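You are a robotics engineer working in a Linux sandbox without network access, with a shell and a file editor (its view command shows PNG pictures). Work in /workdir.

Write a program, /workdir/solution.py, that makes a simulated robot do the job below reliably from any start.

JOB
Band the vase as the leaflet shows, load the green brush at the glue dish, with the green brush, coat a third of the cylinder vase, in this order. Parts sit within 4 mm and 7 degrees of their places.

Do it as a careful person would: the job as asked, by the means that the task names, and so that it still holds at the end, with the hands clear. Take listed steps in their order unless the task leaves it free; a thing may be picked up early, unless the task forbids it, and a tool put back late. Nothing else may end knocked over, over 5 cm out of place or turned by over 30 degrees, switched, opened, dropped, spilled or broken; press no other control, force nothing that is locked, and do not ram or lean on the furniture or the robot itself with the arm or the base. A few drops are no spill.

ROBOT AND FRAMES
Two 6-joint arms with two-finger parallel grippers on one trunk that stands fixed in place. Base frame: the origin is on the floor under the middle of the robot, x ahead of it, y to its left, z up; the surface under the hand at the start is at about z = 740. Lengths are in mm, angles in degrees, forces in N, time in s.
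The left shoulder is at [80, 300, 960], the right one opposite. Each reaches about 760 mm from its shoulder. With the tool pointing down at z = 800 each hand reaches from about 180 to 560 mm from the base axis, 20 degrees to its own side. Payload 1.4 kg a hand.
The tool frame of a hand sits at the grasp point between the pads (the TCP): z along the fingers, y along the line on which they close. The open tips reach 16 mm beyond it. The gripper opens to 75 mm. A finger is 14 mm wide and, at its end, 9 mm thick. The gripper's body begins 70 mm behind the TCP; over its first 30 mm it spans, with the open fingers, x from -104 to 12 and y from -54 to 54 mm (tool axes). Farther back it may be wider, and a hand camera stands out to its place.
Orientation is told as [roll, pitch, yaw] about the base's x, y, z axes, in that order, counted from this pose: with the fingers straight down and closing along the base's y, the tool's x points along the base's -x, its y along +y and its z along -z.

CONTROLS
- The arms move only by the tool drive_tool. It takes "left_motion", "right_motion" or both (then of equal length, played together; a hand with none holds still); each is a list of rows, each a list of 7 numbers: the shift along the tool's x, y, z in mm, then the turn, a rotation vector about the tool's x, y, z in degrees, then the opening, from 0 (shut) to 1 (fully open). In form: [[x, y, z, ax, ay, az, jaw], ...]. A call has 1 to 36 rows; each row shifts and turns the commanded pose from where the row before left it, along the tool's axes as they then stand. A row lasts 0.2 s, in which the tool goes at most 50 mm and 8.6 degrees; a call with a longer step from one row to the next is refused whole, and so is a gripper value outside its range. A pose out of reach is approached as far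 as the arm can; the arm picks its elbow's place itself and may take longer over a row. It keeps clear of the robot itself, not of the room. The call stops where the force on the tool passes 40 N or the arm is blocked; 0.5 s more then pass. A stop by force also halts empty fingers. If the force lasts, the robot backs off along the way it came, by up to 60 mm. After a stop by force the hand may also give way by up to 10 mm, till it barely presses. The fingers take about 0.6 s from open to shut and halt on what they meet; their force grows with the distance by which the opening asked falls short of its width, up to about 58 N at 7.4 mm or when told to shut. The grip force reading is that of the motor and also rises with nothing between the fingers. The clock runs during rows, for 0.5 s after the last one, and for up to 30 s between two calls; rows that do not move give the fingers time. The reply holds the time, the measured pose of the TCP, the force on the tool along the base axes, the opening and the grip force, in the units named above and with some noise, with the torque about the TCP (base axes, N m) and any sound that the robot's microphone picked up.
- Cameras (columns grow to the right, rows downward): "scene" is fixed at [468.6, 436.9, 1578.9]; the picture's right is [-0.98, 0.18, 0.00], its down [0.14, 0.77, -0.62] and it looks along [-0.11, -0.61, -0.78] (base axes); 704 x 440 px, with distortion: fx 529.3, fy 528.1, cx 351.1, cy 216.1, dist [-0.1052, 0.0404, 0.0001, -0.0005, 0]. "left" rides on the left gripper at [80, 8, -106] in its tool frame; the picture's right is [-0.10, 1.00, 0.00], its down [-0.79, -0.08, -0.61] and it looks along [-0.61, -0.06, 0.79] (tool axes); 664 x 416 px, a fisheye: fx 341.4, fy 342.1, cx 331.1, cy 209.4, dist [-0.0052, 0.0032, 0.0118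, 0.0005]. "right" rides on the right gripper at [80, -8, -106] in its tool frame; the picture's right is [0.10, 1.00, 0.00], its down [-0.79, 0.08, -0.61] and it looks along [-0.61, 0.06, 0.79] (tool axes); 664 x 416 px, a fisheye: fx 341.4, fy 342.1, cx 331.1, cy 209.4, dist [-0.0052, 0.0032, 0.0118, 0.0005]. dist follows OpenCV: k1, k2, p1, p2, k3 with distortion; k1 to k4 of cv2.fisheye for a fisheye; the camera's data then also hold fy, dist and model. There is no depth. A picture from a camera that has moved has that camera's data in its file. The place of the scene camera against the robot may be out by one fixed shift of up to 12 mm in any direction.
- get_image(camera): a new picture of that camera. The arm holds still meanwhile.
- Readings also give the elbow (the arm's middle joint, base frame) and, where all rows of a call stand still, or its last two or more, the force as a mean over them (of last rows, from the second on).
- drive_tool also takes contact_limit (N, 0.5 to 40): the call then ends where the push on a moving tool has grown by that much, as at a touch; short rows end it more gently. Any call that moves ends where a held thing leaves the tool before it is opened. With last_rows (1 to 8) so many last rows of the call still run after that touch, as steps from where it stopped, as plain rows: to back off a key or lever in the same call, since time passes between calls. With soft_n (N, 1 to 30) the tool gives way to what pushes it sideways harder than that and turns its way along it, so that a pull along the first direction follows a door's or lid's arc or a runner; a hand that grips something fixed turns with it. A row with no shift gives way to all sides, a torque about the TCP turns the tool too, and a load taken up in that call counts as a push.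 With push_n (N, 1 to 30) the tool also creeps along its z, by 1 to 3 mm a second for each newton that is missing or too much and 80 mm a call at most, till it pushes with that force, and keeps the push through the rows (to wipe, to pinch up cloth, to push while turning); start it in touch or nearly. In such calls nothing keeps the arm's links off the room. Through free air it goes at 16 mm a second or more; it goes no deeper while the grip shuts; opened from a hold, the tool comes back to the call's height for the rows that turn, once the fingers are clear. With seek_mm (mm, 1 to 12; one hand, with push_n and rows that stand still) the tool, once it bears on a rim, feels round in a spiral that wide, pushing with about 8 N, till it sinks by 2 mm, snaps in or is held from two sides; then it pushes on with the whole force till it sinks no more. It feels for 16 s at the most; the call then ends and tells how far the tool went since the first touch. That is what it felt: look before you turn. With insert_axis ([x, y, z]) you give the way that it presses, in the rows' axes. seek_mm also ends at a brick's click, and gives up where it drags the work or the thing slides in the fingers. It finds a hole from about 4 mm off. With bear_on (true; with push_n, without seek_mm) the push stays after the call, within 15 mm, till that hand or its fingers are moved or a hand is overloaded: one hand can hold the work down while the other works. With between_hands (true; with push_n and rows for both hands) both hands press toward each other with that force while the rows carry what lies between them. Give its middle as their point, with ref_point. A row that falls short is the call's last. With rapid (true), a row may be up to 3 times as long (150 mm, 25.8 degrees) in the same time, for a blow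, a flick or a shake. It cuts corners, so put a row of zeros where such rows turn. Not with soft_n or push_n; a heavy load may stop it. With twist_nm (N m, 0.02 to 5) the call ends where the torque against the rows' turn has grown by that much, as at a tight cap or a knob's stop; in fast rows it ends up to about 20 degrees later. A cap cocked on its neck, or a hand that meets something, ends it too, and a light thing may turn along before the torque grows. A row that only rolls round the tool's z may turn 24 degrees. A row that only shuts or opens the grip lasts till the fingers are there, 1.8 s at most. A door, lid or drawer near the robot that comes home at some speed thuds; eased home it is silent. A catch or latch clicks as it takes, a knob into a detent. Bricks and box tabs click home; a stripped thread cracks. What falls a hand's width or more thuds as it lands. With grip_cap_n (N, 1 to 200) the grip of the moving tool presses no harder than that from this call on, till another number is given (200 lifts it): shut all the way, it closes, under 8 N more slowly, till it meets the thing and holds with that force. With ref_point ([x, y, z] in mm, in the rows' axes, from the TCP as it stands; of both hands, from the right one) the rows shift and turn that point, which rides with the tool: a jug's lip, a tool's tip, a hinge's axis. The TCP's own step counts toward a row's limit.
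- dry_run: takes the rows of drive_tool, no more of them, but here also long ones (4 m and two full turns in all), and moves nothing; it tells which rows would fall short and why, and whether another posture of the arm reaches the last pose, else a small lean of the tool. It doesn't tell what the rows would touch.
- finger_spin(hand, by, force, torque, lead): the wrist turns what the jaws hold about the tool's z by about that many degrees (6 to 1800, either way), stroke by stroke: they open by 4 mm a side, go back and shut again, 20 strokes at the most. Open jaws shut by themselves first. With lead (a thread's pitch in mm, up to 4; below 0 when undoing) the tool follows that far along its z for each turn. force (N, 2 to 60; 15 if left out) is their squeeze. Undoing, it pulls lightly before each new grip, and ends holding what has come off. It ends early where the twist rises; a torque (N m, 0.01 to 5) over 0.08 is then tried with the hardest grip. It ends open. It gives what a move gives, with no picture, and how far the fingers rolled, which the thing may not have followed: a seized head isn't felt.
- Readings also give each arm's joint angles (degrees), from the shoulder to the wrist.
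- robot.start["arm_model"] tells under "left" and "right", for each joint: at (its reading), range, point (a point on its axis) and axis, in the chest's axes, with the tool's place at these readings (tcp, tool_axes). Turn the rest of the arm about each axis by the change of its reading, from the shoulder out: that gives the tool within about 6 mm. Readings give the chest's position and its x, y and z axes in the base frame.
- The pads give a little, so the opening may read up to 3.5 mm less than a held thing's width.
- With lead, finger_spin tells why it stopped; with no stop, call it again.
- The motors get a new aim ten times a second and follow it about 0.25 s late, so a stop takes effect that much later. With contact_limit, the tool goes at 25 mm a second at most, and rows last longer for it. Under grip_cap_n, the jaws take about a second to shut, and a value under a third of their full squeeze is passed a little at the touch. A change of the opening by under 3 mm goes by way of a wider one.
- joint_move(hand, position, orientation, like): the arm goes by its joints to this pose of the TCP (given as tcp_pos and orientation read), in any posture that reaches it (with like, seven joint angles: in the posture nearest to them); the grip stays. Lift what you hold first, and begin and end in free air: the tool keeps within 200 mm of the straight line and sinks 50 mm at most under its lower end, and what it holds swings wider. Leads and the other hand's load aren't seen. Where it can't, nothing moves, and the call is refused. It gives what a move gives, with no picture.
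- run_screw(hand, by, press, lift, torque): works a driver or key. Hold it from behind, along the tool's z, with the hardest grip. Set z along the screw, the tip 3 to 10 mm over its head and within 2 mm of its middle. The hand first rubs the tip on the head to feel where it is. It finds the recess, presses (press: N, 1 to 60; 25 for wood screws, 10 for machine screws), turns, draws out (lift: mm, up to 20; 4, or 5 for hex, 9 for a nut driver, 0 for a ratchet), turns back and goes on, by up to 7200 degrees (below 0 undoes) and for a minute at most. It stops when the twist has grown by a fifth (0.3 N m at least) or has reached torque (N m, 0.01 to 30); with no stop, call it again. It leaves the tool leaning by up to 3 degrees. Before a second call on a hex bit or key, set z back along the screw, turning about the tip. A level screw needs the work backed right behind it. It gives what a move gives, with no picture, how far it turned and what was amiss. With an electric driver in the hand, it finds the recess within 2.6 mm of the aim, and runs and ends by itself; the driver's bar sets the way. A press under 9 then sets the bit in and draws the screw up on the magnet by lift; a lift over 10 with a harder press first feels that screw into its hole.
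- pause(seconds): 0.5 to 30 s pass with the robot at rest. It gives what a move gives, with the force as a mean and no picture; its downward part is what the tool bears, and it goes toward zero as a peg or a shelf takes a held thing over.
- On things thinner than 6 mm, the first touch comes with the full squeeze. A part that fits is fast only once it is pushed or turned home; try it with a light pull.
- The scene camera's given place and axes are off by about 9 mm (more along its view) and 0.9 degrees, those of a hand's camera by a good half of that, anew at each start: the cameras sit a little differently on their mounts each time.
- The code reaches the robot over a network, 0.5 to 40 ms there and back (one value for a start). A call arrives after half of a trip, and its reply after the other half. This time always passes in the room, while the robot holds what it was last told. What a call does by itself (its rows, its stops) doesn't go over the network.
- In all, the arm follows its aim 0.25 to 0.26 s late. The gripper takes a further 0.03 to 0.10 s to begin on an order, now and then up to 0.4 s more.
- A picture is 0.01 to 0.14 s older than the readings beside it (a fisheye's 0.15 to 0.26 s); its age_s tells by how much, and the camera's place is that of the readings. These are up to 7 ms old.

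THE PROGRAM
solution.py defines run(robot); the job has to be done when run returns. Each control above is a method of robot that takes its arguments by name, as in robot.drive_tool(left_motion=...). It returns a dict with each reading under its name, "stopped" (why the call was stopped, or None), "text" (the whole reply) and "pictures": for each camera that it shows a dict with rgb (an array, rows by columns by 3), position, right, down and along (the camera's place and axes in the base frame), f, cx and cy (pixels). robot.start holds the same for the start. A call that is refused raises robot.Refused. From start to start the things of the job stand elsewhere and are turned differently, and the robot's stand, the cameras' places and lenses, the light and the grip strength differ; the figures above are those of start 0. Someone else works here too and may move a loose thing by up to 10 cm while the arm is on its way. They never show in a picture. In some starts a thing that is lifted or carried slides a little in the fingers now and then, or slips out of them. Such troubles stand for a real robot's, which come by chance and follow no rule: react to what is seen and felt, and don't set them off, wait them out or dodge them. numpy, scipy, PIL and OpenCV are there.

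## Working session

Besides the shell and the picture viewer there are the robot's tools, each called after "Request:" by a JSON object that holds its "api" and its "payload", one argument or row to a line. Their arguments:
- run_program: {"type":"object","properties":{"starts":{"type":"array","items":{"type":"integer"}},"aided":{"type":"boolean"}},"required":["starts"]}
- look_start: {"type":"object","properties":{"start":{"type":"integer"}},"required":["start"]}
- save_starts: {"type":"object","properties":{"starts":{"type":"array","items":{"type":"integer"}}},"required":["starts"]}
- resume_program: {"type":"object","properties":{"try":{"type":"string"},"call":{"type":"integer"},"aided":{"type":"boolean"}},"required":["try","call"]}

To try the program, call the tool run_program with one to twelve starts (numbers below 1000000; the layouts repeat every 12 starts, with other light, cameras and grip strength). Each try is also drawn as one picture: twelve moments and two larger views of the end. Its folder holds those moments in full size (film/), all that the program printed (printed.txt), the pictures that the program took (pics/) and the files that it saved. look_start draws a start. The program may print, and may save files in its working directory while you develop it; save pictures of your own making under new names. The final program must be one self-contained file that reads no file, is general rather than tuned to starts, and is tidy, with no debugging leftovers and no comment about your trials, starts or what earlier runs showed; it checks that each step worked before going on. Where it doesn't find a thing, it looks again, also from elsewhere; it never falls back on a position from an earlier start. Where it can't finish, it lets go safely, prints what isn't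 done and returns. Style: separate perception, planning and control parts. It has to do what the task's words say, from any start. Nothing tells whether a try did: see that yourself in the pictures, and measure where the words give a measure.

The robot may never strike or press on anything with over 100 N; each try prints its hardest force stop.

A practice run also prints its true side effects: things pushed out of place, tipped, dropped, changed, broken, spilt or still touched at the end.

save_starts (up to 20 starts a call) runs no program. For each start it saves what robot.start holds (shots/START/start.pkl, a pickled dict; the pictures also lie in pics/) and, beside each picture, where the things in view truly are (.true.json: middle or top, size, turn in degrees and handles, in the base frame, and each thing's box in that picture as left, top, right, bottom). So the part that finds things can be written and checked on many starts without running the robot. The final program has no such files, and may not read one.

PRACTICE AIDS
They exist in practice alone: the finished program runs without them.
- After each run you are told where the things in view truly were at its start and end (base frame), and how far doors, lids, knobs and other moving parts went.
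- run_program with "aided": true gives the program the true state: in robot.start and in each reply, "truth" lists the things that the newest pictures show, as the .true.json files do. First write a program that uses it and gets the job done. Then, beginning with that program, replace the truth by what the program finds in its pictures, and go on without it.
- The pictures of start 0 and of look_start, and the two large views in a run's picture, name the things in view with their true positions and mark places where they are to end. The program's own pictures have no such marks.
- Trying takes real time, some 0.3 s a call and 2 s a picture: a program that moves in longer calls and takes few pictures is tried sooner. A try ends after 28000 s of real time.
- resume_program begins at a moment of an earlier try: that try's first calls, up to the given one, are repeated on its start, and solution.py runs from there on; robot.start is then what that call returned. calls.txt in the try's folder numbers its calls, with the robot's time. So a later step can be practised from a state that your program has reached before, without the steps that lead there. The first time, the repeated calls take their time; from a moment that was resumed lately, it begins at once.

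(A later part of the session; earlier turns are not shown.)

```bash
cd /workdir && cat src/00_head.py src/10_geometry.py src/12_solids.py src/20_body.py src/30_view.py
```

```text
"""Band the vase as the leaflet shows, load the green brush with glue and coat a third of the vase.

Parts of this file: geometry, the robot's body, perception, planning, control, and the job.
Lengths are in mm and angles in degrees; a pose is a 4 x 4 matrix in the base frame.
"""
import contextlib
import copy
import itertools
import math
from dataclasses import dataclass, field, replace
from typing import Callable

import cv2
import numpy as np
from scipy.ndimage import maximum_filter
from scipy.spatial.transform import Rotation


# ======================================================================================
# Geometry
# ======================================================================================

X, Y, Z = np.eye(3)
RAD = math.pi / 180


def unit(v):
    v = np.asarray(v, float)
    return v / np.maximum(np.linalg.norm(v, axis=-1, keepdims=True), 1e-9)


def dot(a, b):
    return np.einsum("...k,...k", a, b)


def length(v):
    return float(np.linalg.norm(v))


def turn(vector):
    """Rotation matrix of a rotation vector."""
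    return cv2.Rodrigues(np.asarray(vector, float) * RAD)[0]


def turn_vector(rotation):
    return Rotation.from_matrix(rotation).as_rotvec(degrees=True)


def turn_between(a, b):
    """Rotation vector of the shortest turn that takes direction a to direction b."""
    return unit(np.cross(a, b)) * angle_between(a, b)


def angle_between(a, b):
    return math.degrees(math.atan2(length(np.cross(a, b)), float(np.dot(a, b))))


def heading(v):
    return math.degrees(math.atan2(v[1], v[0]))


def direction(yaw):
    return np.array([math.cos(yaw * RAD), math.sin(yaw * RAD), 0.0])


def wrap(angle):
    return (angle + 180) % 360 - 180


def pose(rotation=np.eye(3), position=(0, 0, 0)):
    matrix = np.eye(4)
    matrix[:3, :3] = rotation
    matrix[:3, 3] = position
    return matrix


def flat_pose(x, y, z, yaw=0.0):
    return pose(turn(yaw * Z), (x, y, z))


def inverse(frame):
    return pose(frame[:3, :3].T, -frame[:3, :3].T @ frame[:3, 3])


def carry(frame, points):
    """Points given in a frame, in the frame's parent."""
    return np.asarray(points, float) @ frame[:3, :3].T + frame[:3, 3]


def local(frame, points):
    """Points given in a frame's parent, in the frame."""
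    return (np.asarray(points, float) - frame[:3, 3]) @ frame[:3, :3]


def shifted(frame, shift):
    return pose(frame[:3, :3], frame[:3, 3] + shift)


def nudged(frame, step):
    """A frame shifted by step[:3] and turned about its own origin by step[3:], in parent axes."""
    return pose(turn(step[3:]) @ frame[:3, :3], frame[:3, 3] + step[:3])


def difference(frame, origin):
    """The step that nudges origin to frame."""
    return np.r_[frame[:3, 3] - origin[:3, 3], turn_vector(frame[:3, :3] @ origin[:3, :3].T)]


def transport(source, target):
    """Matrix that restates a small rigid step about one point as a step about another."""
    matrix = np.eye(6)
    matrix[:3, 3:] = np.cross(np.eye(3), np.asarray(target) - source).T * RAD
    return matrix


def blend(a, b, share):
    return nudged(a, difference(b, a) * share)


def tilt_of(frame):
    return angle_between(frame[:3, 2], Z)

@dataclass
class Solid:
    """A box, or a cylinder about z with the radius half[0], centred on its frame."""
    frame: np.ndarray
    half: np.ndarray
    round: bool = False
    opaque: bool = True

    def distance(self, points):
        p = np.abs(local(self.frame, points))
        if self.round:
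            p = np.stack([np.hypot(p[..., 0], p[..., 1]), np.zeros(p.shape[:-1]), p[..., 2]], -1)
        beyond = p - self.half
        outside = np.maximum(beyond, 0)
        return np.sqrt(dot(outside, outside)) + np.minimum(beyond.max(-1), 0)

    def at(self, frame):
        return replace(self, frame=frame @ self.frame)


def block(low, high):
    return Solid(pose(position=np.add(low, high) / 2), np.subtract(high, low) / 2)


def drum(radius, bottom, top):
    return Solid(pose(position=(bottom + top) / 2 * Z), np.array([radius, radius, (top - bottom) / 2]), True)



# ======================================================================================
# The robot's body
# ======================================================================================

HANDS = ("left", "right")
SIDE = {"left": 1, "right": -1}
OTHER = {"left": "right", "right": "left"}
FULL_OPENING = 75.0
FINGERS_DOWN = np.diag([-1.0, 1.0, -1.0])

UPPER_ARM, FOREARM, WRIST_LINK = 264.0, np.array([-60.0, 0.0, 245.0]), 73.8
WRIST_TO_TCP = np.array([44.2, 0.0, 166.5])
JOINT_AXES = np.array([Z, Y, Y, Y, X, Z])
JOINT_SKEWS = np.cross(np.eye(3), JOINT_AXES[:, None])
JOINT_ZERO = np.array([0, 0, 0, 0, 90.0, 0])
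JOINT_LOW = np.array([-145.0, -85.0, 22.0, -85.0, 6.0, -115.0])
JOINT_HIGH = np.array([145.0, 115.0, 170.0, 86.0, 174.0, 115.0])
LINK_MASSES = np.array([0.0, 1.0, 0.9, 0.45, 0.35, 0.55])
LINK_CENTRES = np.array([(0, 0, 0, 1), (0, 0, 132, 1), (-50, 0, 130, 1), (20, 0, 50, 1), (0, 0, 30, 1), (0, 0, 70, 1)], float)


def tool_rotation(yaw, tilt=0.0, lean=0.0):
    """Fingers down with the camera behind them as seen along `yaw`, then tilted that way and leant to its left."""
    return turn(yaw * Z) @ turn(-tilt * Y) @ turn(lean * X) @ FINGERS_DOWN


def read_pose(reply, hand):
    rotation = Rotation.from_euler("xyz", reply[hand + "_orientation"], degrees=True).as_matrix()
    return pose(rotation @ FINGERS_DOWN, reply[hand + "_tcp_pos"])


def link_frames(hand, joints):
    """Frames of the six joints and of the tool, for one posture or an array of them.

    Both arms count their angles as the right one does."""
    angles = (np.asarray(joints) - JOINT_ZERO)[..., None, None] * RAD
    frames = np.zeros(angles.shape[:-3] + (7, 4, 4)) + np.eye(4)
    frames[..., :6, :3, :3] += np.sin(angles) * JOINT_SKEWS + (1 - np.cos(angles)) * (JOINT_SKEWS @ JOINT_SKEWS)
    frames[..., :3, 3] = [(60, 300 * SIDE[hand], 960), 20 * X, UPPER_ARM * Z, FOREARM, WRIST_LINK * Z, 0 * Z, WRIST_TO_TCP]
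    for link in range(1, 7):
        frames[..., link, :, :] = frames[..., link - 1, :, :] @ frames[..., link, :, :]
    return frames


def tool_pose(hand, joints):
    return link_frames(hand, joints)[..., 6, :, :]


def solve_joints(hand, tool, slack=0.0):
    """Joint angles that give a tool pose, or None where it is out of reach."""
    wrist = carry(tool, -WRIST_TO_TCP) - (60, 300 * SIDE[hand], 960)
    swing = heading(wrist)
    rotation = turn(-swing * Z) @ tool[:3, :3]
    pitch = math.atan2(rotation[0, 2], rotation[2, 2]) % (2 * math.pi)
    out = math.hypot(wrist[0], wrist[1]) - 20 - WRIST_LINK * math.sin(pitch)
    up = wrist[2] - WRIST_LINK * math.cos(pitch)
    fore = math.hypot(FOREARM[0], FOREARM[2])
    cosine = (out ** 2 + up ** 2 - UPPER_ARM ** 2 - fore ** 2) / (2 * UPPER_ARM * fore)
    if abs(cosine) > 1:
        return None
    bend = math.acos(cosine)
    shoulder = math.atan2(out, up) - math.atan2(fore * math.sin(bend), UPPER_ARM + fore * cosine)
    elbow = bend + math.atan2(-FOREARM[0], FOREARM[2])
    sideways = math.asin(min(max(-rotation[1, 2], -1), 1))
    roll = math.atan2(rotation[1, 0], rotation[1, 1])
    joints = np.r_[swing, np.degrees([shoulder, elbow, pitch - shoulder - elbow, sideways, roll])] + JOINT_ZERO
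    return joints if np.all(joints >= JOINT_LOW - slack) and np.all(joints <= JOINT_HIGH + slack) else None


def joint_jacobian(frames, point):
    """Step of a frame at `point` on the tool per degree of each joint."""
    axes = np.einsum("jab,jb->ja", frames[:6, :3, :3], JOINT_AXES)
    return np.r_[np.cross(axes, point - frames[:6, :3, 3]).T * RAD, axes.T]


def gravity_torques(frames):
    """The arm's own weight on each joint, in N m."""
    axes = np.einsum("...jab,jb->...ja", frames[..., :6, :3, :3], JOINT_AXES)
    centres = np.einsum("...jab,jb->...ja", frames[..., :6, :3, :], LINK_CENTRES)
    moments = np.cumsum((centres * LINK_MASSES[:, None])[..., ::-1, :], axis=-2)[..., ::-1, :]
    levers = moments - frames[..., :6, :3, 3] * np.cumsum(LINK_MASSES[::-1])[::-1, None]
    return -9.81e-3 * (axes[..., 0] * levers[..., 1] - axes[..., 1] * levers[..., 0])


def nominal_mount(hand):
    """The hand camera's pose in the tool frame."""
    side = SIDE[hand]
    axes = [[-0.0974 * side, 0.9952, 0], [-0.7871, -0.0769 * side, -0.612], [-0.6091, -0.0597 * side, 0.7908]]
    left, _, right = np.linalg.svd(np.transpose(axes))
    return pose(left @ right, (79.5, 7.75 * side, -107.1))


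def box_points(xs, ys, zs):
    return np.array(list(itertools.product(xs, ys, zs)), float)


def gripper_hulls(hand, opening):
    """Convex pieces that cover the gripper as its own camera sees it, in the tool frame."""
    tip = [(7.5, 0, 15.5), (7.5, 2.2, 14.5), (-4, 0, 15.5), (-16.4, 0, 1.6)]
    waist = [(7.5, 0, -12.7), (7.5, 6.8, -12.7), (-25.5, 0, -12.7)]
    root = [(7.5, 22.5, -50.5), (7.5, 26, -68), (7.5, 0, -68), (-62, 0, -68), (-62, 26, -68)]
    hulls = [(np.array(piece) + opening / 2 * Y) * [1, side, 1] for piece in (tip + waist, waist + root) for side in (-1, 1)]
    bar = box_points((0, 7.5), SIDE[hand] * (opening / 2 + np.linspace(-36, 26, 6)), (-64, -76))
    return hulls + [bar, box_points((-100, 1), np.linspace(-50, 50, 7), (-70.5, -100))]


def ball_row(a, b, count):
    """Balls (x, y, z, radius) evenly from one to another."""
    return np.linspace(a, b, count)


FINGER_BALLS = np.vstack([ball_row((5, 1.5, 13, 2.5), (-2, 1.5, 13, 2.5), 2), ball_row((4, 2, 5, 3.5), (-10, 2, 5, 3), 3),
                          ball_row((3, 3, -4, 4), (-16, 2, -4, 4), 3), ball_row((3, 4, -14, 5), (-22, 4, -14, 5), 3),
                          ball_row((0, 7, -28, 8), (-28, 7, -28, 8), 3), ball_row((-4, 12, -46, 12), (-42, 12, -46, 12), 3),
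                          ball_row((-5, 14, -62, 13), (-70, 14, -62, 13), 4)])
PLATE_BALLS = np.c_[box_points((-90, -61, -32, -3), (-39, -13, 13, 39), [-82]), np.full(16, 16.0)]
HOUSING_BALLS = ball_row((-44, 0, -112, 34), (-44, 0, -166, 34), 3)
ARM_BALLS = {1: ball_row((0, 0, 80, 50), (0, 0, 264, 55), 5),
             2: ball_row((-55, 0, 30, 45), (-60, 0, 245, 40), 6),
             3: np.array([(-35, 0, 35, 36), (-58, 0, 74, 38)], float)}


def finger_balls(opening):
    finger = FINGER_BALLS + [0, opening / 2, 0, 0]
    return np.vstack([finger, finger * [1, -1, 1, 1]])


def palm_balls(hand):
    camera = np.vstack([ball_row((5, 0, -126, 10), (62, 6 * SIDE[hand], -114, 10), 4), (85, 8 * SIDE[hand], -112, 20)])
    return np.vstack([PLATE_BALLS, HOUSING_BALLS, camera])


def hand_balls(hand, opening):
    """Balls that fill the gripper and its camera, in the tool frame."""
    return np.vstack([finger_balls(opening), palm_balls(hand)])


def carry_balls(frame, balls):
    return np.c_[carry(frame, balls[:, :3]), balls[:, 3]]


def backed_off(tool, distance):
    return tool @ pose(position=-distance * Z)


def body_balls(frames, on_tool):
    """The arm's balls and those on the tool in the base frame, for one posture's frames or an array of them."""
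    placed = []
    for link, balls in [*ARM_BALLS.items(), (6, on_tool)]:
        centres = balls[:, :3] @ np.swapaxes(frames[..., link, :3, :3], -1, -2) + frames[..., link, None, :3, 3]
        placed.append(np.concatenate([centres, np.broadcast_to(balls[:, 3:], centres.shape[:-1] + (1,))], axis=-1))
    return np.concatenate(placed, axis=-2)

# ======================================================================================
# Perception: pictures and outlines
# ======================================================================================

OPPONENT = np.array([[0.33, 0.45, 0.22], [-0.9, 0.0, 0.9], [-0.5, 1.0, -0.5]], np.float32)
ANY, BRIGHTER, BLUER, GREENER = np.zeros(3), X, Y, Z
PIXEL_SPREAD = 1.0


class View:
    """One picture, with its camera's lens and pose and the gradients that outlines are matched to."""

    def __init__(self, picture):
        left, _, right = np.linalg.svd(np.column_stack([picture["right"], picture["down"], picture["along"]]))
        self.given = pose(left @ right, picture["position"])
        self.pose, self.posture = self.given, None
        self.focal = np.array([picture["f"], picture.get("fy", picture["f"])])
        self.centre = np.array([picture["cx"], picture["cy"]])
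        self.lens = np.r_[picture.get("dist", []), np.zeros(5)]
        self.fisheye = picture.get("model") == "fisheye"
        rgb = np.asarray(picture["rgb"], np.float32)
        self.height, self.width = rgb.shape[:2]
        brightness = rgb.min(axis=2)
        low, high = np.percentile(brightness, [86, 98])
        bright = rgb[(brightness >= low) & (brightness <= high)]
        unclipped = bright[bright.max(axis=1) < 252]
        white = np.maximum(np.median(unclipped if len(unclipped) > 500 else bright, axis=0), 20)
        self.rgb = cv2.GaussianBlur(rgb / white, (0, 0), 0.5)
        self.colour = self.rgb @ OPPONENT.T
        self.colour[..., 1:] = cv2.GaussianBlur(self.colour[..., 1:], (0, 0), 0.9)
        gain = 1 / (8 * np.sqrt(np.maximum(cv2.blur(self.colour[..., 0], (7, 7)), 0.15)))[..., None]
        self.dx = cv2.Sobel(self.colour, cv2.CV_32F, 1, 0) * gain
        self.dy = cv2.Sobel(self.colour, cv2.CV_32F, 0, 1) * gain
        self.free = np.zeros((self.height, self.width), np.uint8)
        self.free[2:-2, 2:-2] = 1
        self.open_to = np.full((self.height, self.width), 9999, np.float32)

    @property
    def eye(self):
        return self.pose[:3, 3]

    def project(self, points):
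        """Pixels of points in the base frame; points out of the lens's field go far outside."""
        p = local(self.pose, points)
        across = np.hypot(p[..., 0], p[..., 1]) + 1e-9
        angle = np.arctan2(across, p[..., 2])
        k = self.lens
        if self.fisheye:
            a = np.minimum(angle, 1.35) ** 2
            plane = p[..., :2] * (angle * (1 + a * (k[0] + a * (k[1] + a * (k[2] + a * k[3])))) / across)[..., None]
        else:
            plane = p[..., :2] * (np.tan(np.minimum(angle, 1.1)) / across)[..., None]
            x, y = plane[..., 0], plane[..., 1]
            r = x * x + y * y
            skew = np.stack([2 * k[2] * x * y + k[3] * (r + 2 * x * x), k[2] * (r + 2 * y * y) + 2 * k[3] * x * y], -1)
            r = np.minimum(r, 1.0)
            plane = plane * (1 + r * (k[0] + r * (k[1] + r * k[4])))[..., None] + skew
        return plane * self.focal + self.centre

    def rays(self, pixels):
        """Unit directions, in the base frame, in which these pixels look."""
        plane = (np.asarray(pixels, float) - self.centre) / self.focal
        bent = np.linalg.norm(plane, axis=-1) + 1e-9
        true, k = bent, self.lens
        for _ in range(8):
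            a = true * true
            true = bent / (1 + a * (k[0] + a * (k[1] + (a * (k[2] + a * k[3]) if self.fisheye else a * k[4]))))
        angle = true if self.fisheye else np.arctan(true)
        ray = np.concatenate([plane * (np.sin(angle) / bent)[..., None], np.cos(angle)[..., None]], -1)
        return ray @ self.pose[:3, :3].T

    def on_level(self, pixels, z):
        rays = self.rays(pixels)
        return self.eye + rays * ((z - self.eye[2]) / np.minimum(rays[..., 2], -1e-3))[..., None]

    def sample(self, image, pixels, smooth=True):
        """Values of an image of this view at pixels of any shape; zero outside of it."""
        flat = np.asarray(pixels, np.float32).reshape(-1, 2)
        count = len(flat)
        grid = np.zeros((count // 1024 + 1, 1024, 2), np.float32)
        grid.reshape(-1, 2)[:count] = flat
        values = cv2.remap(image, grid, None, cv2.INTER_LINEAR if smooth else cv2.INTER_NEAREST)
        return values.reshape(grid.size // 2, -1)[:count].reshape(np.shape(pixels)[:-1] + image.shape[2:])

    def sees(self, points, pixels=None):
        pixels = self.project(points) if pixels is None else pixels
        offsets = points - self.eye
        return self.sample(self.open_to * self.free, pixels, smooth=False) ** 2 > dot(offsets, offsets)

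    def hide(self, points, margin=2):
        """Mark what a convex body covers as not to be looked at."""
        pixels = np.clip(self.project(points), -2000, 2000)
        hull = cv2.convexHull(np.round(pixels).astype(np.int32))
        cv2.fillConvexPoly(self.free, hull, 0)
        cv2.polylines(self.free, [hull], True, 0, 2 * margin + 1)

    def hide_behind_balls(self, balls):
        """Mark what lies behind some balls (x, y, z, radius) as not in sight."""
        seen = local(self.pose, balls[:, :3])
        distances = np.linalg.norm(seen, axis=1)
        radii = 1.15 * self.focal[0] * balls[:, 3] / (distances if self.fisheye else seen[:, 2]) + 1
        pixels = self.project(balls[:, :3])
        for k in np.argsort(-distances):
            if seen[k, 2] > balls[k, 3]:
                cv2.circle(self.open_to, np.round(pixels[k]).astype(int).tolist(), round(radii[k]), float(distances[k]), -1)

    def hide_behind_boxes(self, boxes):
        """Mark what lies behind some boxes as not in sight."""
        rays = self.rays(np.mgrid[1.5:self.width:4, 1.5:self.height:4].T)
        for box in boxes:
            origin, ways = local(box.frame, self.eye), rays @ box.frame[:3, :3] + 1e-9
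            walls = np.array([-box.half - origin, box.half - origin])[:, None, None] / ways
            entering, leaving = walls.min(0).max(-1), walls.max(0).min(-1)
            distances = np.where((entering > 0) & (entering < leaving), entering, 9999).astype(np.float32)
            self.open_to = np.minimum(self.open_to, cv2.resize(distances, self.free.shape[::-1], interpolation=cv2.INTER_NEAREST))

    def edge_strength(self, pixels, normals, change):
        """How much of an edge lies across the normals: of the given change of colour, or of any if that is zero."""
        dx, dy = self.sample(self.dx, pixels), self.sample(self.dy, pixels)
        nx, ny = normals[..., :1].astype(np.float32), normals[..., 1:].astype(np.float32)
        across, along = dx * nx + dy * ny, dy * nx - dx * ny
        any_change = np.sqrt(dot(across, across)) - 0.7 * np.sqrt(dot(along, along))
        this_change = dot(across, change) - 0.7 * np.abs(dot(along, change))
        strength = np.where(change.any(axis=-1), this_change, any_change)
        return np.maximum(strength, 0) * self.sample(self.free, pixels, smooth=False)


@dataclass
class Outline:
    """Points on a thing's visible edges, in its own frame.

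    `change` is how the colour changes toward the side that `outward` points to, and `contrast` is
    the edge strength from which an edge counts as half sure."""
    points: np.ndarray
    tangents: np.ndarray
    outward: np.ndarray
    change: np.ndarray
    contrast: np.ndarray

    @staticmethod
    def of(points, tangents, outward, change=ANY, contrast=0.015, keep=True):
        count = len(points)
        parts = [np.broadcast_to(v, (count, 3)) for v in (points, tangents, outward, change)]
        parts.append(np.broadcast_to(contrast, count))
        return Outline(*(part[np.broadcast_to(keep, count)] for part in parts))

    @staticmethod
    def line(a, b, count, outward, **style):
        share = (np.arange(count)[:, None] + 0.5) / count
        a, b = np.asarray(a, float), np.asarray(b, float)
        return Outline.of(a + (b - a) * share, unit(b - a), outward, **style)

    @staticmethod
    def join(outlines):
        return Outline(*(np.concatenate(parts) for parts in zip(*(vars(o).values() for o in outlines))))

    def only(self, keep):
        return Outline(*(part[keep] for part in vars(self).values()))

    def at(self, frame):
        rotation = frame[:3, :3].T
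        return replace(self, points=carry(frame, self.points), tangents=self.tangents @ rotation, outward=self.outward @ rotation)

    def in_view(self, view, frame):
        """The points' places, their pixels, and the picture's outward normals there."""
        points = carry(frame, self.points)
        pixels = view.project(points)
        along = unit(view.project(points + 0.5 * self.tangents @ frame[:3, :3].T) - pixels)
        normals = np.stack([along[:, 1], -along[:, 0]], axis=1)
        beyond = view.project(points + 0.5 * self.outward @ frame[:3, :3].T) - pixels
        return points, pixels, normals * np.where((beyond * normals).sum(1) < 0, -1, 1)[:, None]


@dataclass
class Match:
    """A pose fitted to pictures: `support` is the share of the seen outline that met an edge."""
    pose: np.ndarray
    support: float = 0.0
    seen: int = 0
    information: np.ndarray = field(default_factory=lambda: np.zeros((6, 6)))

    def covariance_at(self, point, prior):
        """How uncertain the fit leaves a point of the thing."""
        about = transport(self.pose[:3, 3], point)[:3]
        return about @ np.linalg.solve(np.eye(6) + prior @ self.information / PIXEL_SPREAD ** 2, prior) @ about.T


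def edges_near(view, outline, frame, covariance, peaks=5):
    """For each outline point: its pixel shift per step of the frame, and the edges along its normal."""
    points, pixels, normals = outline.in_view(view, frame)
    slope = np.stack([((view.project(points + 0.2 * axis) - pixels) * normals).sum(1) for axis in (X, Y, Z)], 1) / 0.2
    jacobian = np.c_[slope, np.cross(points - frame[:3, 3], slope) * RAD]
    visible = view.sees(points, pixels)
    jacobian, pixels, normals, outline = jacobian[visible], pixels[visible], normals[visible], outline.only(visible)
    if not visible.any():
        return jacobian, np.zeros((0, peaks)), np.zeros((0, peaks))
    reach = np.clip(2.5 * np.sqrt(np.einsum("ni,ij,nj->n", jacobian, covariance, jacobian)) + 2, 3, 60)
    offsets = np.arange(-math.ceil(reach.max()), math.ceil(reach.max()) + 0.5)
    probes = pixels[:, None] + offsets[:, None] * normals[:, None]
    tangents = normals[:, None, ::-1] * [1, -1]
    profile = sum(view.edge_strength(probes + side * tangents, normals[:, None], outline.change[:, None])
                  for side in (-1, 0, 1)) / 3
    before, here, after = profile[:, :-2], profile[:, 1:-1], profile[:, 2:]
    places = offsets[1:-1] + 0.5 * (before - after) / np.minimum(before - 2 * here + after, -1e-9)
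    crest = (here >= before) & (here > after) & (np.abs(offsets[1:-1]) <= reach[:, None])
    sureness = crest * here ** 2 / (here ** 2 + outline.contrast[:, None] ** 2)
    best = np.argsort(-sureness, axis=1)[:, :peaks]
    sureness = np.take_along_axis(sureness, best, 1)
    return jacobian, np.where(sureness > 0, np.take_along_axis(places, best, 1), 0), sureness


def best_step(jacobian, places, sureness, mean, covariance, tries):
    """The step, near `mean`, that lays most outline points on edges. Also gives each point's weight."""
    precision = np.linalg.inv(covariance)
    draws = np.random.default_rng(0).standard_normal((tries, 6)) @ np.linalg.cholesky(covariance).T
    steps = np.vstack([np.zeros(6), mean, mean + draws])
    spread = float(np.sqrt(np.einsum("ni,ij,nj->n", jacobian, covariance, jacobian).mean()))
    widths = np.geomspace(max(spread / 3, 1.0) if tries else 1.0, 0.6, 7)
    for width, kept in zip(widths, (60, 30, 15, 8, 4, 2, 1)):
        for _ in range(2):
            gaps = places - (steps @ jacobian.T)[..., None]
            votes = sureness * np.exp(-0.5 * np.minimum((gaps / width) ** 2, 40))
            pick = votes.argmax(2)[..., None]
            weights = np.take_along_axis(votes, pick, 2)[..., 0]
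            cost = 0.5 * np.einsum("ki,ij,kj->k", steps - mean, precision, steps - mean)
            order = np.argsort(cost - weights.sum(1))[:kept]
            weights, aims = weights[order], places[np.arange(len(places)), pick[order, :, 0]]
            normal = np.einsum("kn,ni,nj->kij", weights / width ** 2, jacobian, jacobian, optimize=True) + precision
            right = (weights * aims / width ** 2) @ jacobian + precision @ mean
            steps = np.linalg.solve(normal, right[..., None])[..., 0]
    return steps[0], weights[0]


def align(views, shape, guess, spread, tries=300):
    """Fit a shape's pose to the edges in some views.

    shape(eye) gives the Outline as seen from a point in the shape's frame. spread is the guess's
    uncertainty: six standard deviations or their covariance."""
    covariance = np.diag(np.square(spread)) if np.ndim(spread) == 1 else spread
    covariance = covariance + 1e-6 * np.eye(6)
    match = Match(guess)
    for scale, draws in ((1.0, tries), (0.1, tries // 3), (0.0, 0)):
        frame = match.pose
        found = [edges_near(v, shape(local(frame, v.eye)), frame, covariance * scale) for v in views]
        jacobian, places, sureness = (np.concatenate(part) for part in zip(*found))
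        if len(jacobian) < 8:
            return Match(guess)
        step, weights = best_step(jacobian, places, sureness, difference(guess, frame), covariance, draws)
        match = Match(nudged(frame, step), float(weights.mean()), len(weights), (jacobian.T * weights) @ jacobian)
    return match



def spread_about(pivot, spread, frame):
    """Covariance of a frame that shifts and turns with these standard deviations in a pivot's frame."""
    about = transport(pivot[:3, 3], frame[:3, 3]) @ np.kron(np.eye(2), pivot[:3, :3])
    return about @ np.diag(np.square(spread)) @ about.T
```

```bash
cd /workdir && cat src/35_shapes.py src/36_search.py
```

```text
# ======================================================================================
# Perception: what the things look like
# ======================================================================================

TABLE_Z = 740.0
BOARD_Z, BOARD_HALF, BOARD_RIM = 748.0, np.array([200.0, 110.0]), 2.2


def finger_shape(hand, opening):
    """The fingers' outline as the hand's camera sees it, in the tool frame."""
    outer = np.array([(7.5, 2.1, 13.4), (7.5, 6.8, -12.7), (7.5, 22.5, -50.5)])
    inner = np.array([(0.1, 0, 15.4), (-4.1, 0, 15.2), (-16.4, 0, 1.6), (-43.1, 0, -39.0)])
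    tip = np.array([(7.5, 0.3, 13.7), (7.5, 1.7, 13.7)])
    style = dict(change=BRIGHTER, contrast=0.04)
    lines = []
    for side in (-1, 1):
        for corners, counts, outward in ((outer, (12, 24), side * Y), (inner, (4, 12, 10), -side * Y), (tip, (3,), Z)):
            corners = (corners + opening / 2 * Y) * [1, side, 1]
            lines += [Outline.line(a, b, count, outward, **style) for a, b, count in zip(corners, corners[1:], counts)]
    side = SIDE[hand]
    lines.append(Outline.line((7.5, side * (opening / 2 - 15), -63.9), (7.5, side * (opening / 2 - 30), -63.9), 8, Z, **style))
    lines.append(Outline.line((0.6, -side, -70.55), (0.6, -13 * side, -70.55), 8, Z, **style))
    outline = Outline.join(lines)
    return lambda eye: outline


def rectangle_sides(half):
    corners = np.c_[np.multiply(half, [[1, 1], [-1, 1], [-1, -1], [1, -1]]), np.zeros(4)]
    return [(a, b, np.cross(unit(b - a), Z)) for a, b in zip(corners, np.roll(corners, -1, axis=0))]


def board_shape(eye):
    """The board's far edges against the table and the near edges of its felt; the frame is on its top."""
    lines = []
    for a, b, outward in rectangle_sides(BOARD_HALF):
        count = int(length(b - a) / 6)
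        if (eye - a) @ outward > -0.1 * eye[2]:
            inset = BOARD_RIM * outward
            lines.append(Outline.line(a - inset, b - inset, count, outward, change=-BLUER, contrast=0.015))
        else:
            lines.append(Outline.line(a, b, count, outward, change=unit(BRIGHTER - BLUER), contrast=0.04))
    return Outline.join(lines)


NEAR, FAR, ROUND = (0, 80), (80, 180), (0, 180)


def circle(eye, radius, z, count, arc=ROUND, **style):
    """A circle about z, or the part of it that lies between two angles from the eye's side."""
    turns = (np.arange(count) + 0.5) / count * 360 - 180
    angles = (heading(eye) + turns[(abs(turns) >= arc[0]) & (abs(turns) <= arc[1])]) * RAD
    outward = np.c_[np.cos(angles), np.sin(angles), np.zeros(len(angles))]
    return Outline.of(radius * outward + z * Z, np.cross(Z, outward), outward, **style)


def flanks(eye, radius, bottom, top, count, **style):
    """The two lines along which the eye grazes a cylinder about z."""
    spread = math.degrees(math.acos(min(radius / max(math.hypot(eye[0], eye[1]), 1e-6), 1)))
    sides = [direction(heading(eye) + sign * spread) for sign in (-1, 1)]
    return Outline.join(Outline.line(radius * side + bottom * Z, radius * side + top * Z, count, side, keep=spread > 45, **style)
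                        for side in sides)


def elevation_of(eye, z):
    return math.degrees(math.atan2(eye[2] - z, math.hypot(eye[0], eye[1])))


def band_shape(height, rim, bore):
    def shape(eye):
        above = elevation_of(eye, height)
        return Outline.join([
            flanks(eye, 29.5, 2, height - 2, 4 if above > 25 else 8, contrast=0.025),
            circle(eye, 29.5, 0, 36, NEAR, contrast=0.02, keep=above < 68),
            circle(eye, rim, height, 44, NEAR, change=-BRIGHTER, contrast=0.03, keep=above > 8),
            circle(eye, rim, height, 44, FAR if above > 0 else NEAR, contrast=0.03),
            circle(eye, bore, height, 44, change=BRIGHTER, contrast=0.03, keep=above > 14)])
    return shape


def vase_shape(eye):
    above = elevation_of(eye, 145)
    glass = dict(change=unit(BRIGHTER + BLUER), contrast=0.02)
    return Outline.join([
        flanks(eye, 25.1, 3, 142, 24, **glass),
        circle(eye, 24.3, 0, 40, NEAR if elevation_of(eye, 0) > 0 else FAR, contrast=0.015),
        circle(eye, 22.0, 8.7, 30, NEAR if elevation_of(eye, 8.7) > 0 else FAR, **glass),
        circle(eye, 25.2, 145, 40, FAR if above > 0 else NEAR, contrast=0.015),
        circle(eye, 24.8, 145, 40, NEAR, change=-BRIGHTER, contrast=0.012, keep=above > 8)])


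def pedestal_shape(eye):
    above = elevation_of(eye, 64)
    return Outline.join([
        circle(eye, 51.6, 0, 64, NEAR, contrast=0.015),
        circle(eye, 51.5, 5.9, 64, (80, 125), contrast=0.015),
        flanks(eye, 31.0, 50, 62, 4, contrast=0.015),
        circle(eye, 30.1, 47.7, 30, NEAR, change=BRIGHTER, contrast=0.012),
        circle(eye, 31.2, 64, 44, FAR, contrast=0.015, keep=above > 5),
        circle(eye, 31.2, 64, 44, NEAR, change=-BRIGHTER, contrast=0.012, keep=above > 12),
        circle(eye, 25.1, 64, 44, FAR, change=BRIGHTER, contrast=0.015, keep=above > 18),
        circle(eye, 26.1, 50.6, 44, (115, 180), change=-BRIGHTER, contrast=0.015, keep=above > 25)])


def lathed(sections):
    """Points on a body along x, from its elliptic sections: x, half width and half thickness."""
    angles = np.arange(20) * 18 * RAD
    return (np.array(sections, float)[:, None] * np.c_[np.ones(20), np.cos(angles), np.sin(angles)]).reshape(-1, 3)


def silhouette(eye, bodies, count):
    """The outline that some convex bodies around the origin show together. Each is given by its points and its style."""
    sight = unit(-eye)
    side = unit(np.cross(sight, X + 1e-3 * Y))

    def flat(points):
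        return ((points - eye) @ np.c_[side, np.cross(sight, side)] / ((points - eye) @ sight)[:, None]).astype(np.float32)

    hulls = [points[cv2.convexHull(flat(points), returnPoints=False)[:, 0]] for points, _ in bodies]
    spans = [np.linalg.norm(unit(np.roll(hull, -1, axis=0) - eye) - unit(hull - eye), axis=1) ** 0.7 for hull in hulls]
    spacing, outlines = sum(span.sum() for span in spans) / count, []
    for hull, span, (_, style) in zip(hulls, spans, bodies):
        ends = np.cumsum(span)
        marks = np.arange(spacing / 2, ends[-1], spacing)
        edge = np.searchsorted(ends, marks)
        along = (np.roll(hull, -1, axis=0) - hull)[edge]
        points = hull[edge] + along * (1 - (ends[edge] - marks) / span[edge])[:, None]
        outward = unit(np.cross(along, points - eye))
        others = [flat(other) for other in hulls if other is not hull]
        clear = [all(cv2.pointPolygonTest(other, point.tolist(), False) < 0 for other in others) for point in flat(points + 0.3 * outward)]
        outlines.append(Outline.of(points, unit(along), outward, keep=np.array(clear, bool), **style))
    return Outline.join(outlines)


HANDLE = lathed([(x, radius, radius) for x, radius in ((-106.2, 0.9), (-104.2, 2.2), (-69, 3.62), (-29, 4.92), (11, 5.58), (43.2, 4.9))])
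FERRULE = lathed([(43.2, 4.35, 4.35), (80.3, 9.6, 2.2)])
BRISTLES = lathed([(80.3, 9.6, 2.2), (94, 10.9, 2.2), (106.2, 10.1, 0.8)])
BRUSH_TIP, BRUSH_HALF_WIDTH = 106.0, 10.0


def brush_shape(eye):
    """The brush, with x toward its bristles and z across their flat face."""
    across = unit(np.cross(X, eye))
    collar = 43.2 * X + 4.5 * np.cross(across, X)
    end_on = abs(unit(eye - collar)[0]) > 0.85
    plain = dict(contrast=0.02)
    green, gold = (plain, plain) if end_on else (dict(change=-GREENER, contrast=0.012), dict(change=BLUER, contrast=0.025))
    return Outline.join([silhouette(eye, [(HANDLE, green), (FERRULE, gold), (BRISTLES, plain)], 130),
                         Outline.line(collar - 2.5 * across, collar + 2.5 * across, 5, X, change=-BLUER, contrast=0.025, keep=not end_on)])


def gripper_shape(hand, opening):
    """The front part of a hand's fingers as another camera sees it, in the tool frame."""
    def shape(eye):
        outline = silhouette(eye, [(hull, dict(change=BRIGHTER, contrast=0.03)) for hull in gripper_hulls(hand, opening)[:4]], 160)
        return outline.only(outline.points[:, 2] > -45)
    return shape


GLUE_HALF, GLUE_CORNER, GLUE_LEVEL = np.array([28.7, 57.7]), 18.4, 9.6
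DISH_HALF, DISH_HEIGHT = np.array([32.0, 64.0]), 26.0


def dish_shape(eye):
    """The edge of the glue, which is bluer than the glass around it."""
    style = dict(change=-unit(BLUER + 0.25 * BRIGHTER), contrast=0.012)
    lines = []
    for a, b, outward in rectangle_sides(GLUE_HALF - GLUE_CORNER):
        corner = np.array([direction(heading(outward) + angle) for angle in (12, 34, 56, 78)])
        out = GLUE_CORNER * outward + GLUE_LEVEL * Z
        lines += [Outline.line(a + out, b + out, round(length(b - a) / 4), outward, **style),
                  Outline.of(b + GLUE_CORNER * corner + GLUE_LEVEL * Z, np.cross(Z, corner), corner, **style)]
    return Outline.join(lines)


LEAFLET_HALF_WIDTH, LEAFLET_LENGTH = 210.0, 297.0
LEAFLET_SHEET = pose(turn(61 * X), (0, 0, 6))


def leaflet_shape(eye):
    """The sheet's edges, its ruled lines and its one large round figure; the frame is under its lower edge."""
    w, h = LEAFLET_HALF_WIDTH, LEAFLET_LENGTH
    lines = [Outline.line((-w, 0, 0), (w, 0, 0), 40, -Y, change=-BRIGHTER, contrast=0.03),
             Outline.line((-w, h, 0), (w, h, 0), 20, Y, change=-BRIGHTER, contrast=0.03),
             Outline.line((-200, 140, 0), (200, 140, 0), 30, Y, contrast=0.015),
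             *(Outline.line((x, 8, 0), (x, 265, 0), 20, X, contrast=0.015) for x in (-w, -68, 68, w))]
    figure = circle(X, 51.5, 0, 30, change=BRIGHTER, contrast=0.03)
    return Outline.join([*lines, figure.at(pose(position=(135, 65, 0)))]).at(LEAFLET_SHEET)


@dataclass(eq=False)
class Kind:
    """What is known of a thing beforehand. A round thing's frame is at the middle of its foot, with z up its axis."""
    name: str
    shape: Callable
    solids: list
    radius: float = 0.0
    height: float = 0.0
    balls: np.ndarray = None
    weight: float = 0.0
    grip_width: float = 0.0

    def middle(self, frame):
        return carry(frame, self.height / 2 * Z)


def ball_ring(radius, z, size, count):
    return np.array([(*(radius * direction(angle) + z * Z), size) for angle in np.arange(count) * 360 / count])


PEDESTAL = Kind("pedestal", pedestal_shape, [drum(52, 0, 11), drum(32, 0, 18), drum(20, 0, 48), drum(31.5, 47, 64)], 52, 64,
                np.vstack([ball_ring(46, 6, 6, 14), ball_ring(22, 55, 9, 8)]), 4.3, 62.0)
VASE = Kind("vase", vase_shape, [drum(25, 0, 145)], 25, 145,
            np.vstack([ball_row((0, 0, 25, 25), (0, 0, 120, 25), 5), ball_ring(18, 7, 7, 8), ball_ring(18, 138, 7, 8)]), 2.0, 49.4)
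WIDE_BAND = Kind("wide band", band_shape(20, 29.5, 26.5), [drum(29, 0, 20)], 29, 20, ball_ring(20, 10, 10, 8), 0.3, 55.8)
LIPPED_BAND = Kind("lipped band", band_shape(16, 28.6, 21.5), [drum(29, 0, 16)], 29, 16, ball_ring(21, 8, 8, 8), 0.3, 55.8)
BRUSH = Kind("brush", brush_shape, [block((-106, -5, -5), (60, 5, 5)), block((60, -10, -4), (106, 10, 4))],
             balls=np.vstack([ball_row((-102, 0, 0, 4), (55, 0, 0, 6), 12), ball_row((70, 0, 0, 8), (98, 0, 0, 9), 3)]), weight=0.15)
DISH = Kind("glue dish", dish_shape, [block((*-DISH_HALF, 0), (*DISH_HALF, DISH_HEIGHT))])
LEAFLET = Kind("leaflet", leaflet_shape, [block((-212, -8, -50), (212, 299, 1)).at(LEAFLET_SHEET), block((-212, 60, 0), (212, 192, 100)),
                                          block((-212, 120, 0), (212, 192, 220))])
BOARD_SOLIDS = [block((*-BOARD_HALF, -8), (*BOARD_HALF, 0)), block((-82, -100, 0), (-68, -60, 24)), block((18, -100, 0), (32, -60, 24))]
BRUSH_ON_RESTS = pose(position=(-12, -80, 23))
KINDS = (LEAFLET, PEDESTAL, VASE, WIDE_BAND, LIPPED_BAND, BRUSH, DISH)
SCREENS = {PEDESTAL: drum(31, 48, 63), WIDE_BAND: drum(30, 0, 20), LIPPED_BAND: drum(30, 0, 16)}


@dataclass
class Seat:
    """Where a part belongs on its base: the heights there at which its foot enters and comes to rest,
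    and by how much it may miss the mouth."""
    base: Kind
    mouth: float
    rest: float
    slack: float


SEATS = {VASE: Seat(PEDESTAL, 64, 50, 1.5), WIDE_BAND: Seat(VASE, 145, 14, 0.8), LIPPED_BAND: Seat(VASE, 145, 132, 0.8)}


def shape_among(kinds, places):
    """The outline of some things as one shape, in the first one's frame, less what the others hide of it."""
    to_first = inverse(places[kinds[0]])

    def shape(eye):
        outlines = []
        for kind in kinds:
            frame = to_first @ places[kind]
            outline = kind.shape(local(frame, eye)).at(frame)
            sights = outline.points[:, None] + unit(eye - outline.points)[:, None] * np.arange(3, 100, 4)[:, None]
            for other in SCREENS.keys() & places.keys() - {kind}:
                clear = SCREENS[other].at(to_first @ places[other]).distance(sights).min(axis=1) > 0
                outline, sights = outline.only(clear), sights[clear]
            outlines.append(outline)
        return Outline.join(outlines)
    return shape


# ======================================================================================
# Perception: searching for things
# ======================================================================================

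AREA_LOW, AREA_HIGH = np.array([100.0, -560.0]), np.array([900.0, 560.0])


def level_grid(low, high, spacing, z):
    """Points on a level, by rows of y and columns of x."""
    xs, ys = np.meshgrid(np.arange(low[0], high[0], spacing), np.arange(low[1], high[1], spacing))
    return np.stack([xs, ys, np.full(xs.shape, z)], axis=-1)


def find_board(views):
    """Roughly the board's pose, with its y away from the robot."""
    spacing = 4.0
    grid = level_grid(AREA_LOW, AREA_HIGH, spacing, BOARD_Z)
    evidence = np.zeros(grid.shape[:2], np.float32)
    for view in views:
        pixels = view.project(grid)
        light, blue, green = np.moveaxis(view.sample(view.colour, pixels), -1, 0)
        felt = (blue > 0.16 * light) & (light > 0.22) & (np.abs(green) < 0.1 * light)
        evidence += (felt - 0.6 * (light > 0.7) * ~felt) * view.sees(grid, pixels)
    offsets = level_grid((-232, -232), (233, 233), spacing, 0)
    best, board = -np.inf, None
    for yaw in np.arange(-180, 0, 1.5):
        inside = np.clip((BOARD_HALF - np.abs(local(flat_pose(0, 0, 0, yaw), offsets)[..., :2])).min(-1) / spacing, 0, 1)
        scores = cv2.filter2D(np.clip(evidence, -1, 1), -1, (inside / inside.sum()).astype(np.float32), borderType=cv2.BORDER_CONSTANT)
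        if scores.max() > best:
            best, board = scores.max(), flat_pose(*grid.reshape(-1, 3)[scores.argmax()], yaw)
    return board


USUAL_EYE = np.array([220.0, 0.0, 300.0])
CHANCE_SUPPORT = 0.2


def frames_of(rotations, positions):
    frames = np.zeros(np.shape(positions)[:-1] + (4, 4)) + np.eye(4)
    frames[..., :3, :3], frames[..., :3, 3] = rotations, positions
    return frames


def turns(vectors):
    return Rotation.from_rotvec(vectors, degrees=True).as_matrix()


def beyond_board(board, places):
    """How far places lie outside the board, and which way."""
    on_board = local(board, places)[..., :2]
    beyond = (on_board - np.clip(on_board, -BOARD_HALF, BOARD_HALF)) @ board[:3, :2].T
    return np.linalg.norm(beyond, axis=-1), unit(beyond)


def on_ground(board, places):
    return np.c_[places[:, :2], np.where(beyond_board(board, places)[0] > 0, TABLE_Z, BOARD_Z)]


def standing(board, places, radius):
    """Poses of a round thing that stands at these places: on the board, on the table, or aslant on the board's edge."""
    gap, outward = beyond_board(board, places)
    slope = np.arcsin((BOARD_Z - TABLE_Z) / (radius + gap)) * ((gap > 0) & (gap < radius))
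    height = np.where(gap > 0, TABLE_Z + radius * np.sin(slope), BOARD_Z)
    return frames_of(turns(np.cross(Z, outward) * slope[:, None] / RAD), np.c_[places[:, :2], height])


def lying(places, yaws):
    """Level poses at all these places with all these headings."""
    return frames_of(turns(np.outer(yaws, Z)), np.repeat(places[:, None], len(yaws), axis=1)).reshape(-1, 4, 4)


def toppled(board, leaflet):
    """Poses of the vase lying flat or leaning on the leaflet."""
    ground = on_ground(board, level_grid(AREA_LOW, AREA_HIGH, 10.0, TABLE_Z).reshape(-1, 3))
    poses = [lying(ground, np.arange(0, 360, 15)) @ pose(turn(90 * Y), (-VASE.height / 2, 0, VASE.radius))]
    if leaflet is not None:
        bases = lying(ground[np.abs(local(leaflet, ground)[:, 1] + 50) < 75], heading(leaflet[:3, 1]) + np.arange(-60, 61, 12))
        for tilt in range(20, 76, 7):
            leaning = bases @ pose(turn(tilt * Y), VASE.radius * math.sin(tilt * RAD) * Z)
            rim = local(leaflet @ LEAFLET_SHEET, (leaning @ (0, 0, VASE.height, 1))[:, :3])
            poses.append(leaning[(np.abs(rim[:, 2] - 18) < 16) & (np.abs(rim[:, 0]) < LEAFLET_HALF_WIDTH + 20)])
    return np.concatenate(poses)


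def most_coloured(views, places, colour, count):
    """The places that show most of a colour, in the views that see them."""
    total, seen = np.zeros(len(places)), np.zeros(len(places))
    for view in views:
        pixels = view.project(places)
        visible = view.sees(places, pixels)
        total += visible * colour(*view.sample(view.colour, pixels).T)
        seen += visible
    return places[np.argsort(-total / (seen + 0.7))[:count]]


def rough_scores(views, kind, frames, count, reach):
    """For many poses of a thing, how much better than chance some of its outline points find an edge within reach."""
    outline = kind.shape(USUAL_EYE)
    outline = outline.only(np.linspace(0, len(outline.points) - 1, min(count, len(outline.points))).astype(int))
    scores = np.zeros(len(frames))
    for view, first in itertools.product(views, range(0, len(frames), 4000)):
        batch = frames[first:first + 4000]
        rotations, origins = batch[:, :3, :3], batch[:, :3, 3]
        if kind.radius:
            axes = rotations[:, :, 2]
            across = unit(np.cross(axes, view.eye - origins))
            rotations = np.stack([np.cross(across, axes), across, axes], axis=-1)
        points, tangents, outward = (part @ np.swapaxes(rotations, 1, 2) for part in (outline.points, outline.tangents, outline.outward))
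        points = points + origins[:, None]
        pixels = view.project(points)
        visible = view.sees(points, pixels)
        along = unit(view.project((points + tangents)[visible]) - pixels[visible])
        facing = np.sign(dot(np.cross(tangents[visible], points[visible] - view.eye), outward[visible]))
        normals = along[:, ::-1] * [1, -1] * facing[:, None]
        which = np.nonzero(visible)
        strength = np.max([view.edge_strength(pixels[visible] + offset * normals, normals, outline.change[which[1]].astype(np.float32))
                           for offset in np.arange(-reach, reach + 1, 2)], axis=0)
        sureness = strength ** 2 / (strength ** 2 + outline.contrast[which[1]] ** 2)
        scores[first:first + 4000] += np.bincount(which[0], sureness - CHANCE_SUPPORT, len(batch))
    return scores


def merit(match):
    return (match.support - CHANCE_SUPPORT) * math.sqrt(match.seen)


def search(views, kind, frames, spread, count=4):
    """Matches of a thing near the few of these poses that the pictures bear out best, the best first."""
    frames = frames[np.argsort(-rough_scores(views, kind, frames, 16, 2))[:300]]
    steps = np.random.default_rng(0).normal(0, np.multiply(spread, 0.6), (6, len(frames), 6)).reshape(-1, 6)
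    frames = np.tile(frames, (6, 1, 1))
    frames = frames_of(turns(steps[:, 3:]) @ frames[:, :3, :3], frames[:, :3, 3] + steps[:, :3])
    frames = frames[np.argsort(-rough_scores(views, kind, frames, 64, 1))]
    matches = []
    while len(frames) and len(matches) < count:
        matches.append(align(views, kind.shape, frames[0], spread, 150))
        long_axis = 2 if kind.radius else 0
        alike = (np.linalg.norm(frames[:, :3, 3] - frames[0, :3, 3], axis=1) < 14) & (frames[:, :3, long_axis] @ frames[0, :3, long_axis] > 0.9)
        frames = frames[~alike]
    return sorted(matches, key=merit, reverse=True)


def likely_poses(views, kind, board, leaflet):
    """Poses in which a thing may rest, and how far its true pose may be from the nearest of them."""
    places = level_grid(AREA_LOW, AREA_HIGH, 5.0, TABLE_Z).reshape(-1, 3)
    if leaflet is not None:
        places = places[np.any(np.abs(local(leaflet, places)[:, :2] - (0, 95)) > (LEAFLET_HALF_WIDTH, 95), axis=1)]
    if kind is LEAFLET:
        places = carry(board, level_grid((-160, 105), (160, 235), 6.0, TABLE_Z - BOARD_Z).reshape(-1, 3))
        return lying(places, heading(board[:3, 0]) + np.arange(-15, 16, 2)), (4, 4, 1, 0.3, 0.3, 1.2)
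    if kind is DISH:
        places = on_ground(board, places) + GLUE_LEVEL * Z
        places = most_coloured(views, places, lambda light, blue, green: light * (abs(blue - 0.085 * light) < 0.045 * light), 900)
        return lying(places - GLUE_LEVEL * Z, np.arange(0, 180, 7.5)), (3, 3, 1, 0.3, 0.3, 4)
    if kind is BRUSH:
        places = np.vstack([places + (dx, dx, z) for dx in (0, 2.5) for z in (6, 14, 22, 31)])
        places = most_coloured(views, places, lambda light, blue, green: np.minimum(green, 0.06), 400)
        return lying(places, np.arange(0, 360, 4)), (4, 4, 4, 3, 3, 2.5)
    slant = 200 / (kind.radius + kind.height)
    return standing(board, places, kind.radius), (3, 3, 2, slant, slant, 0)
```

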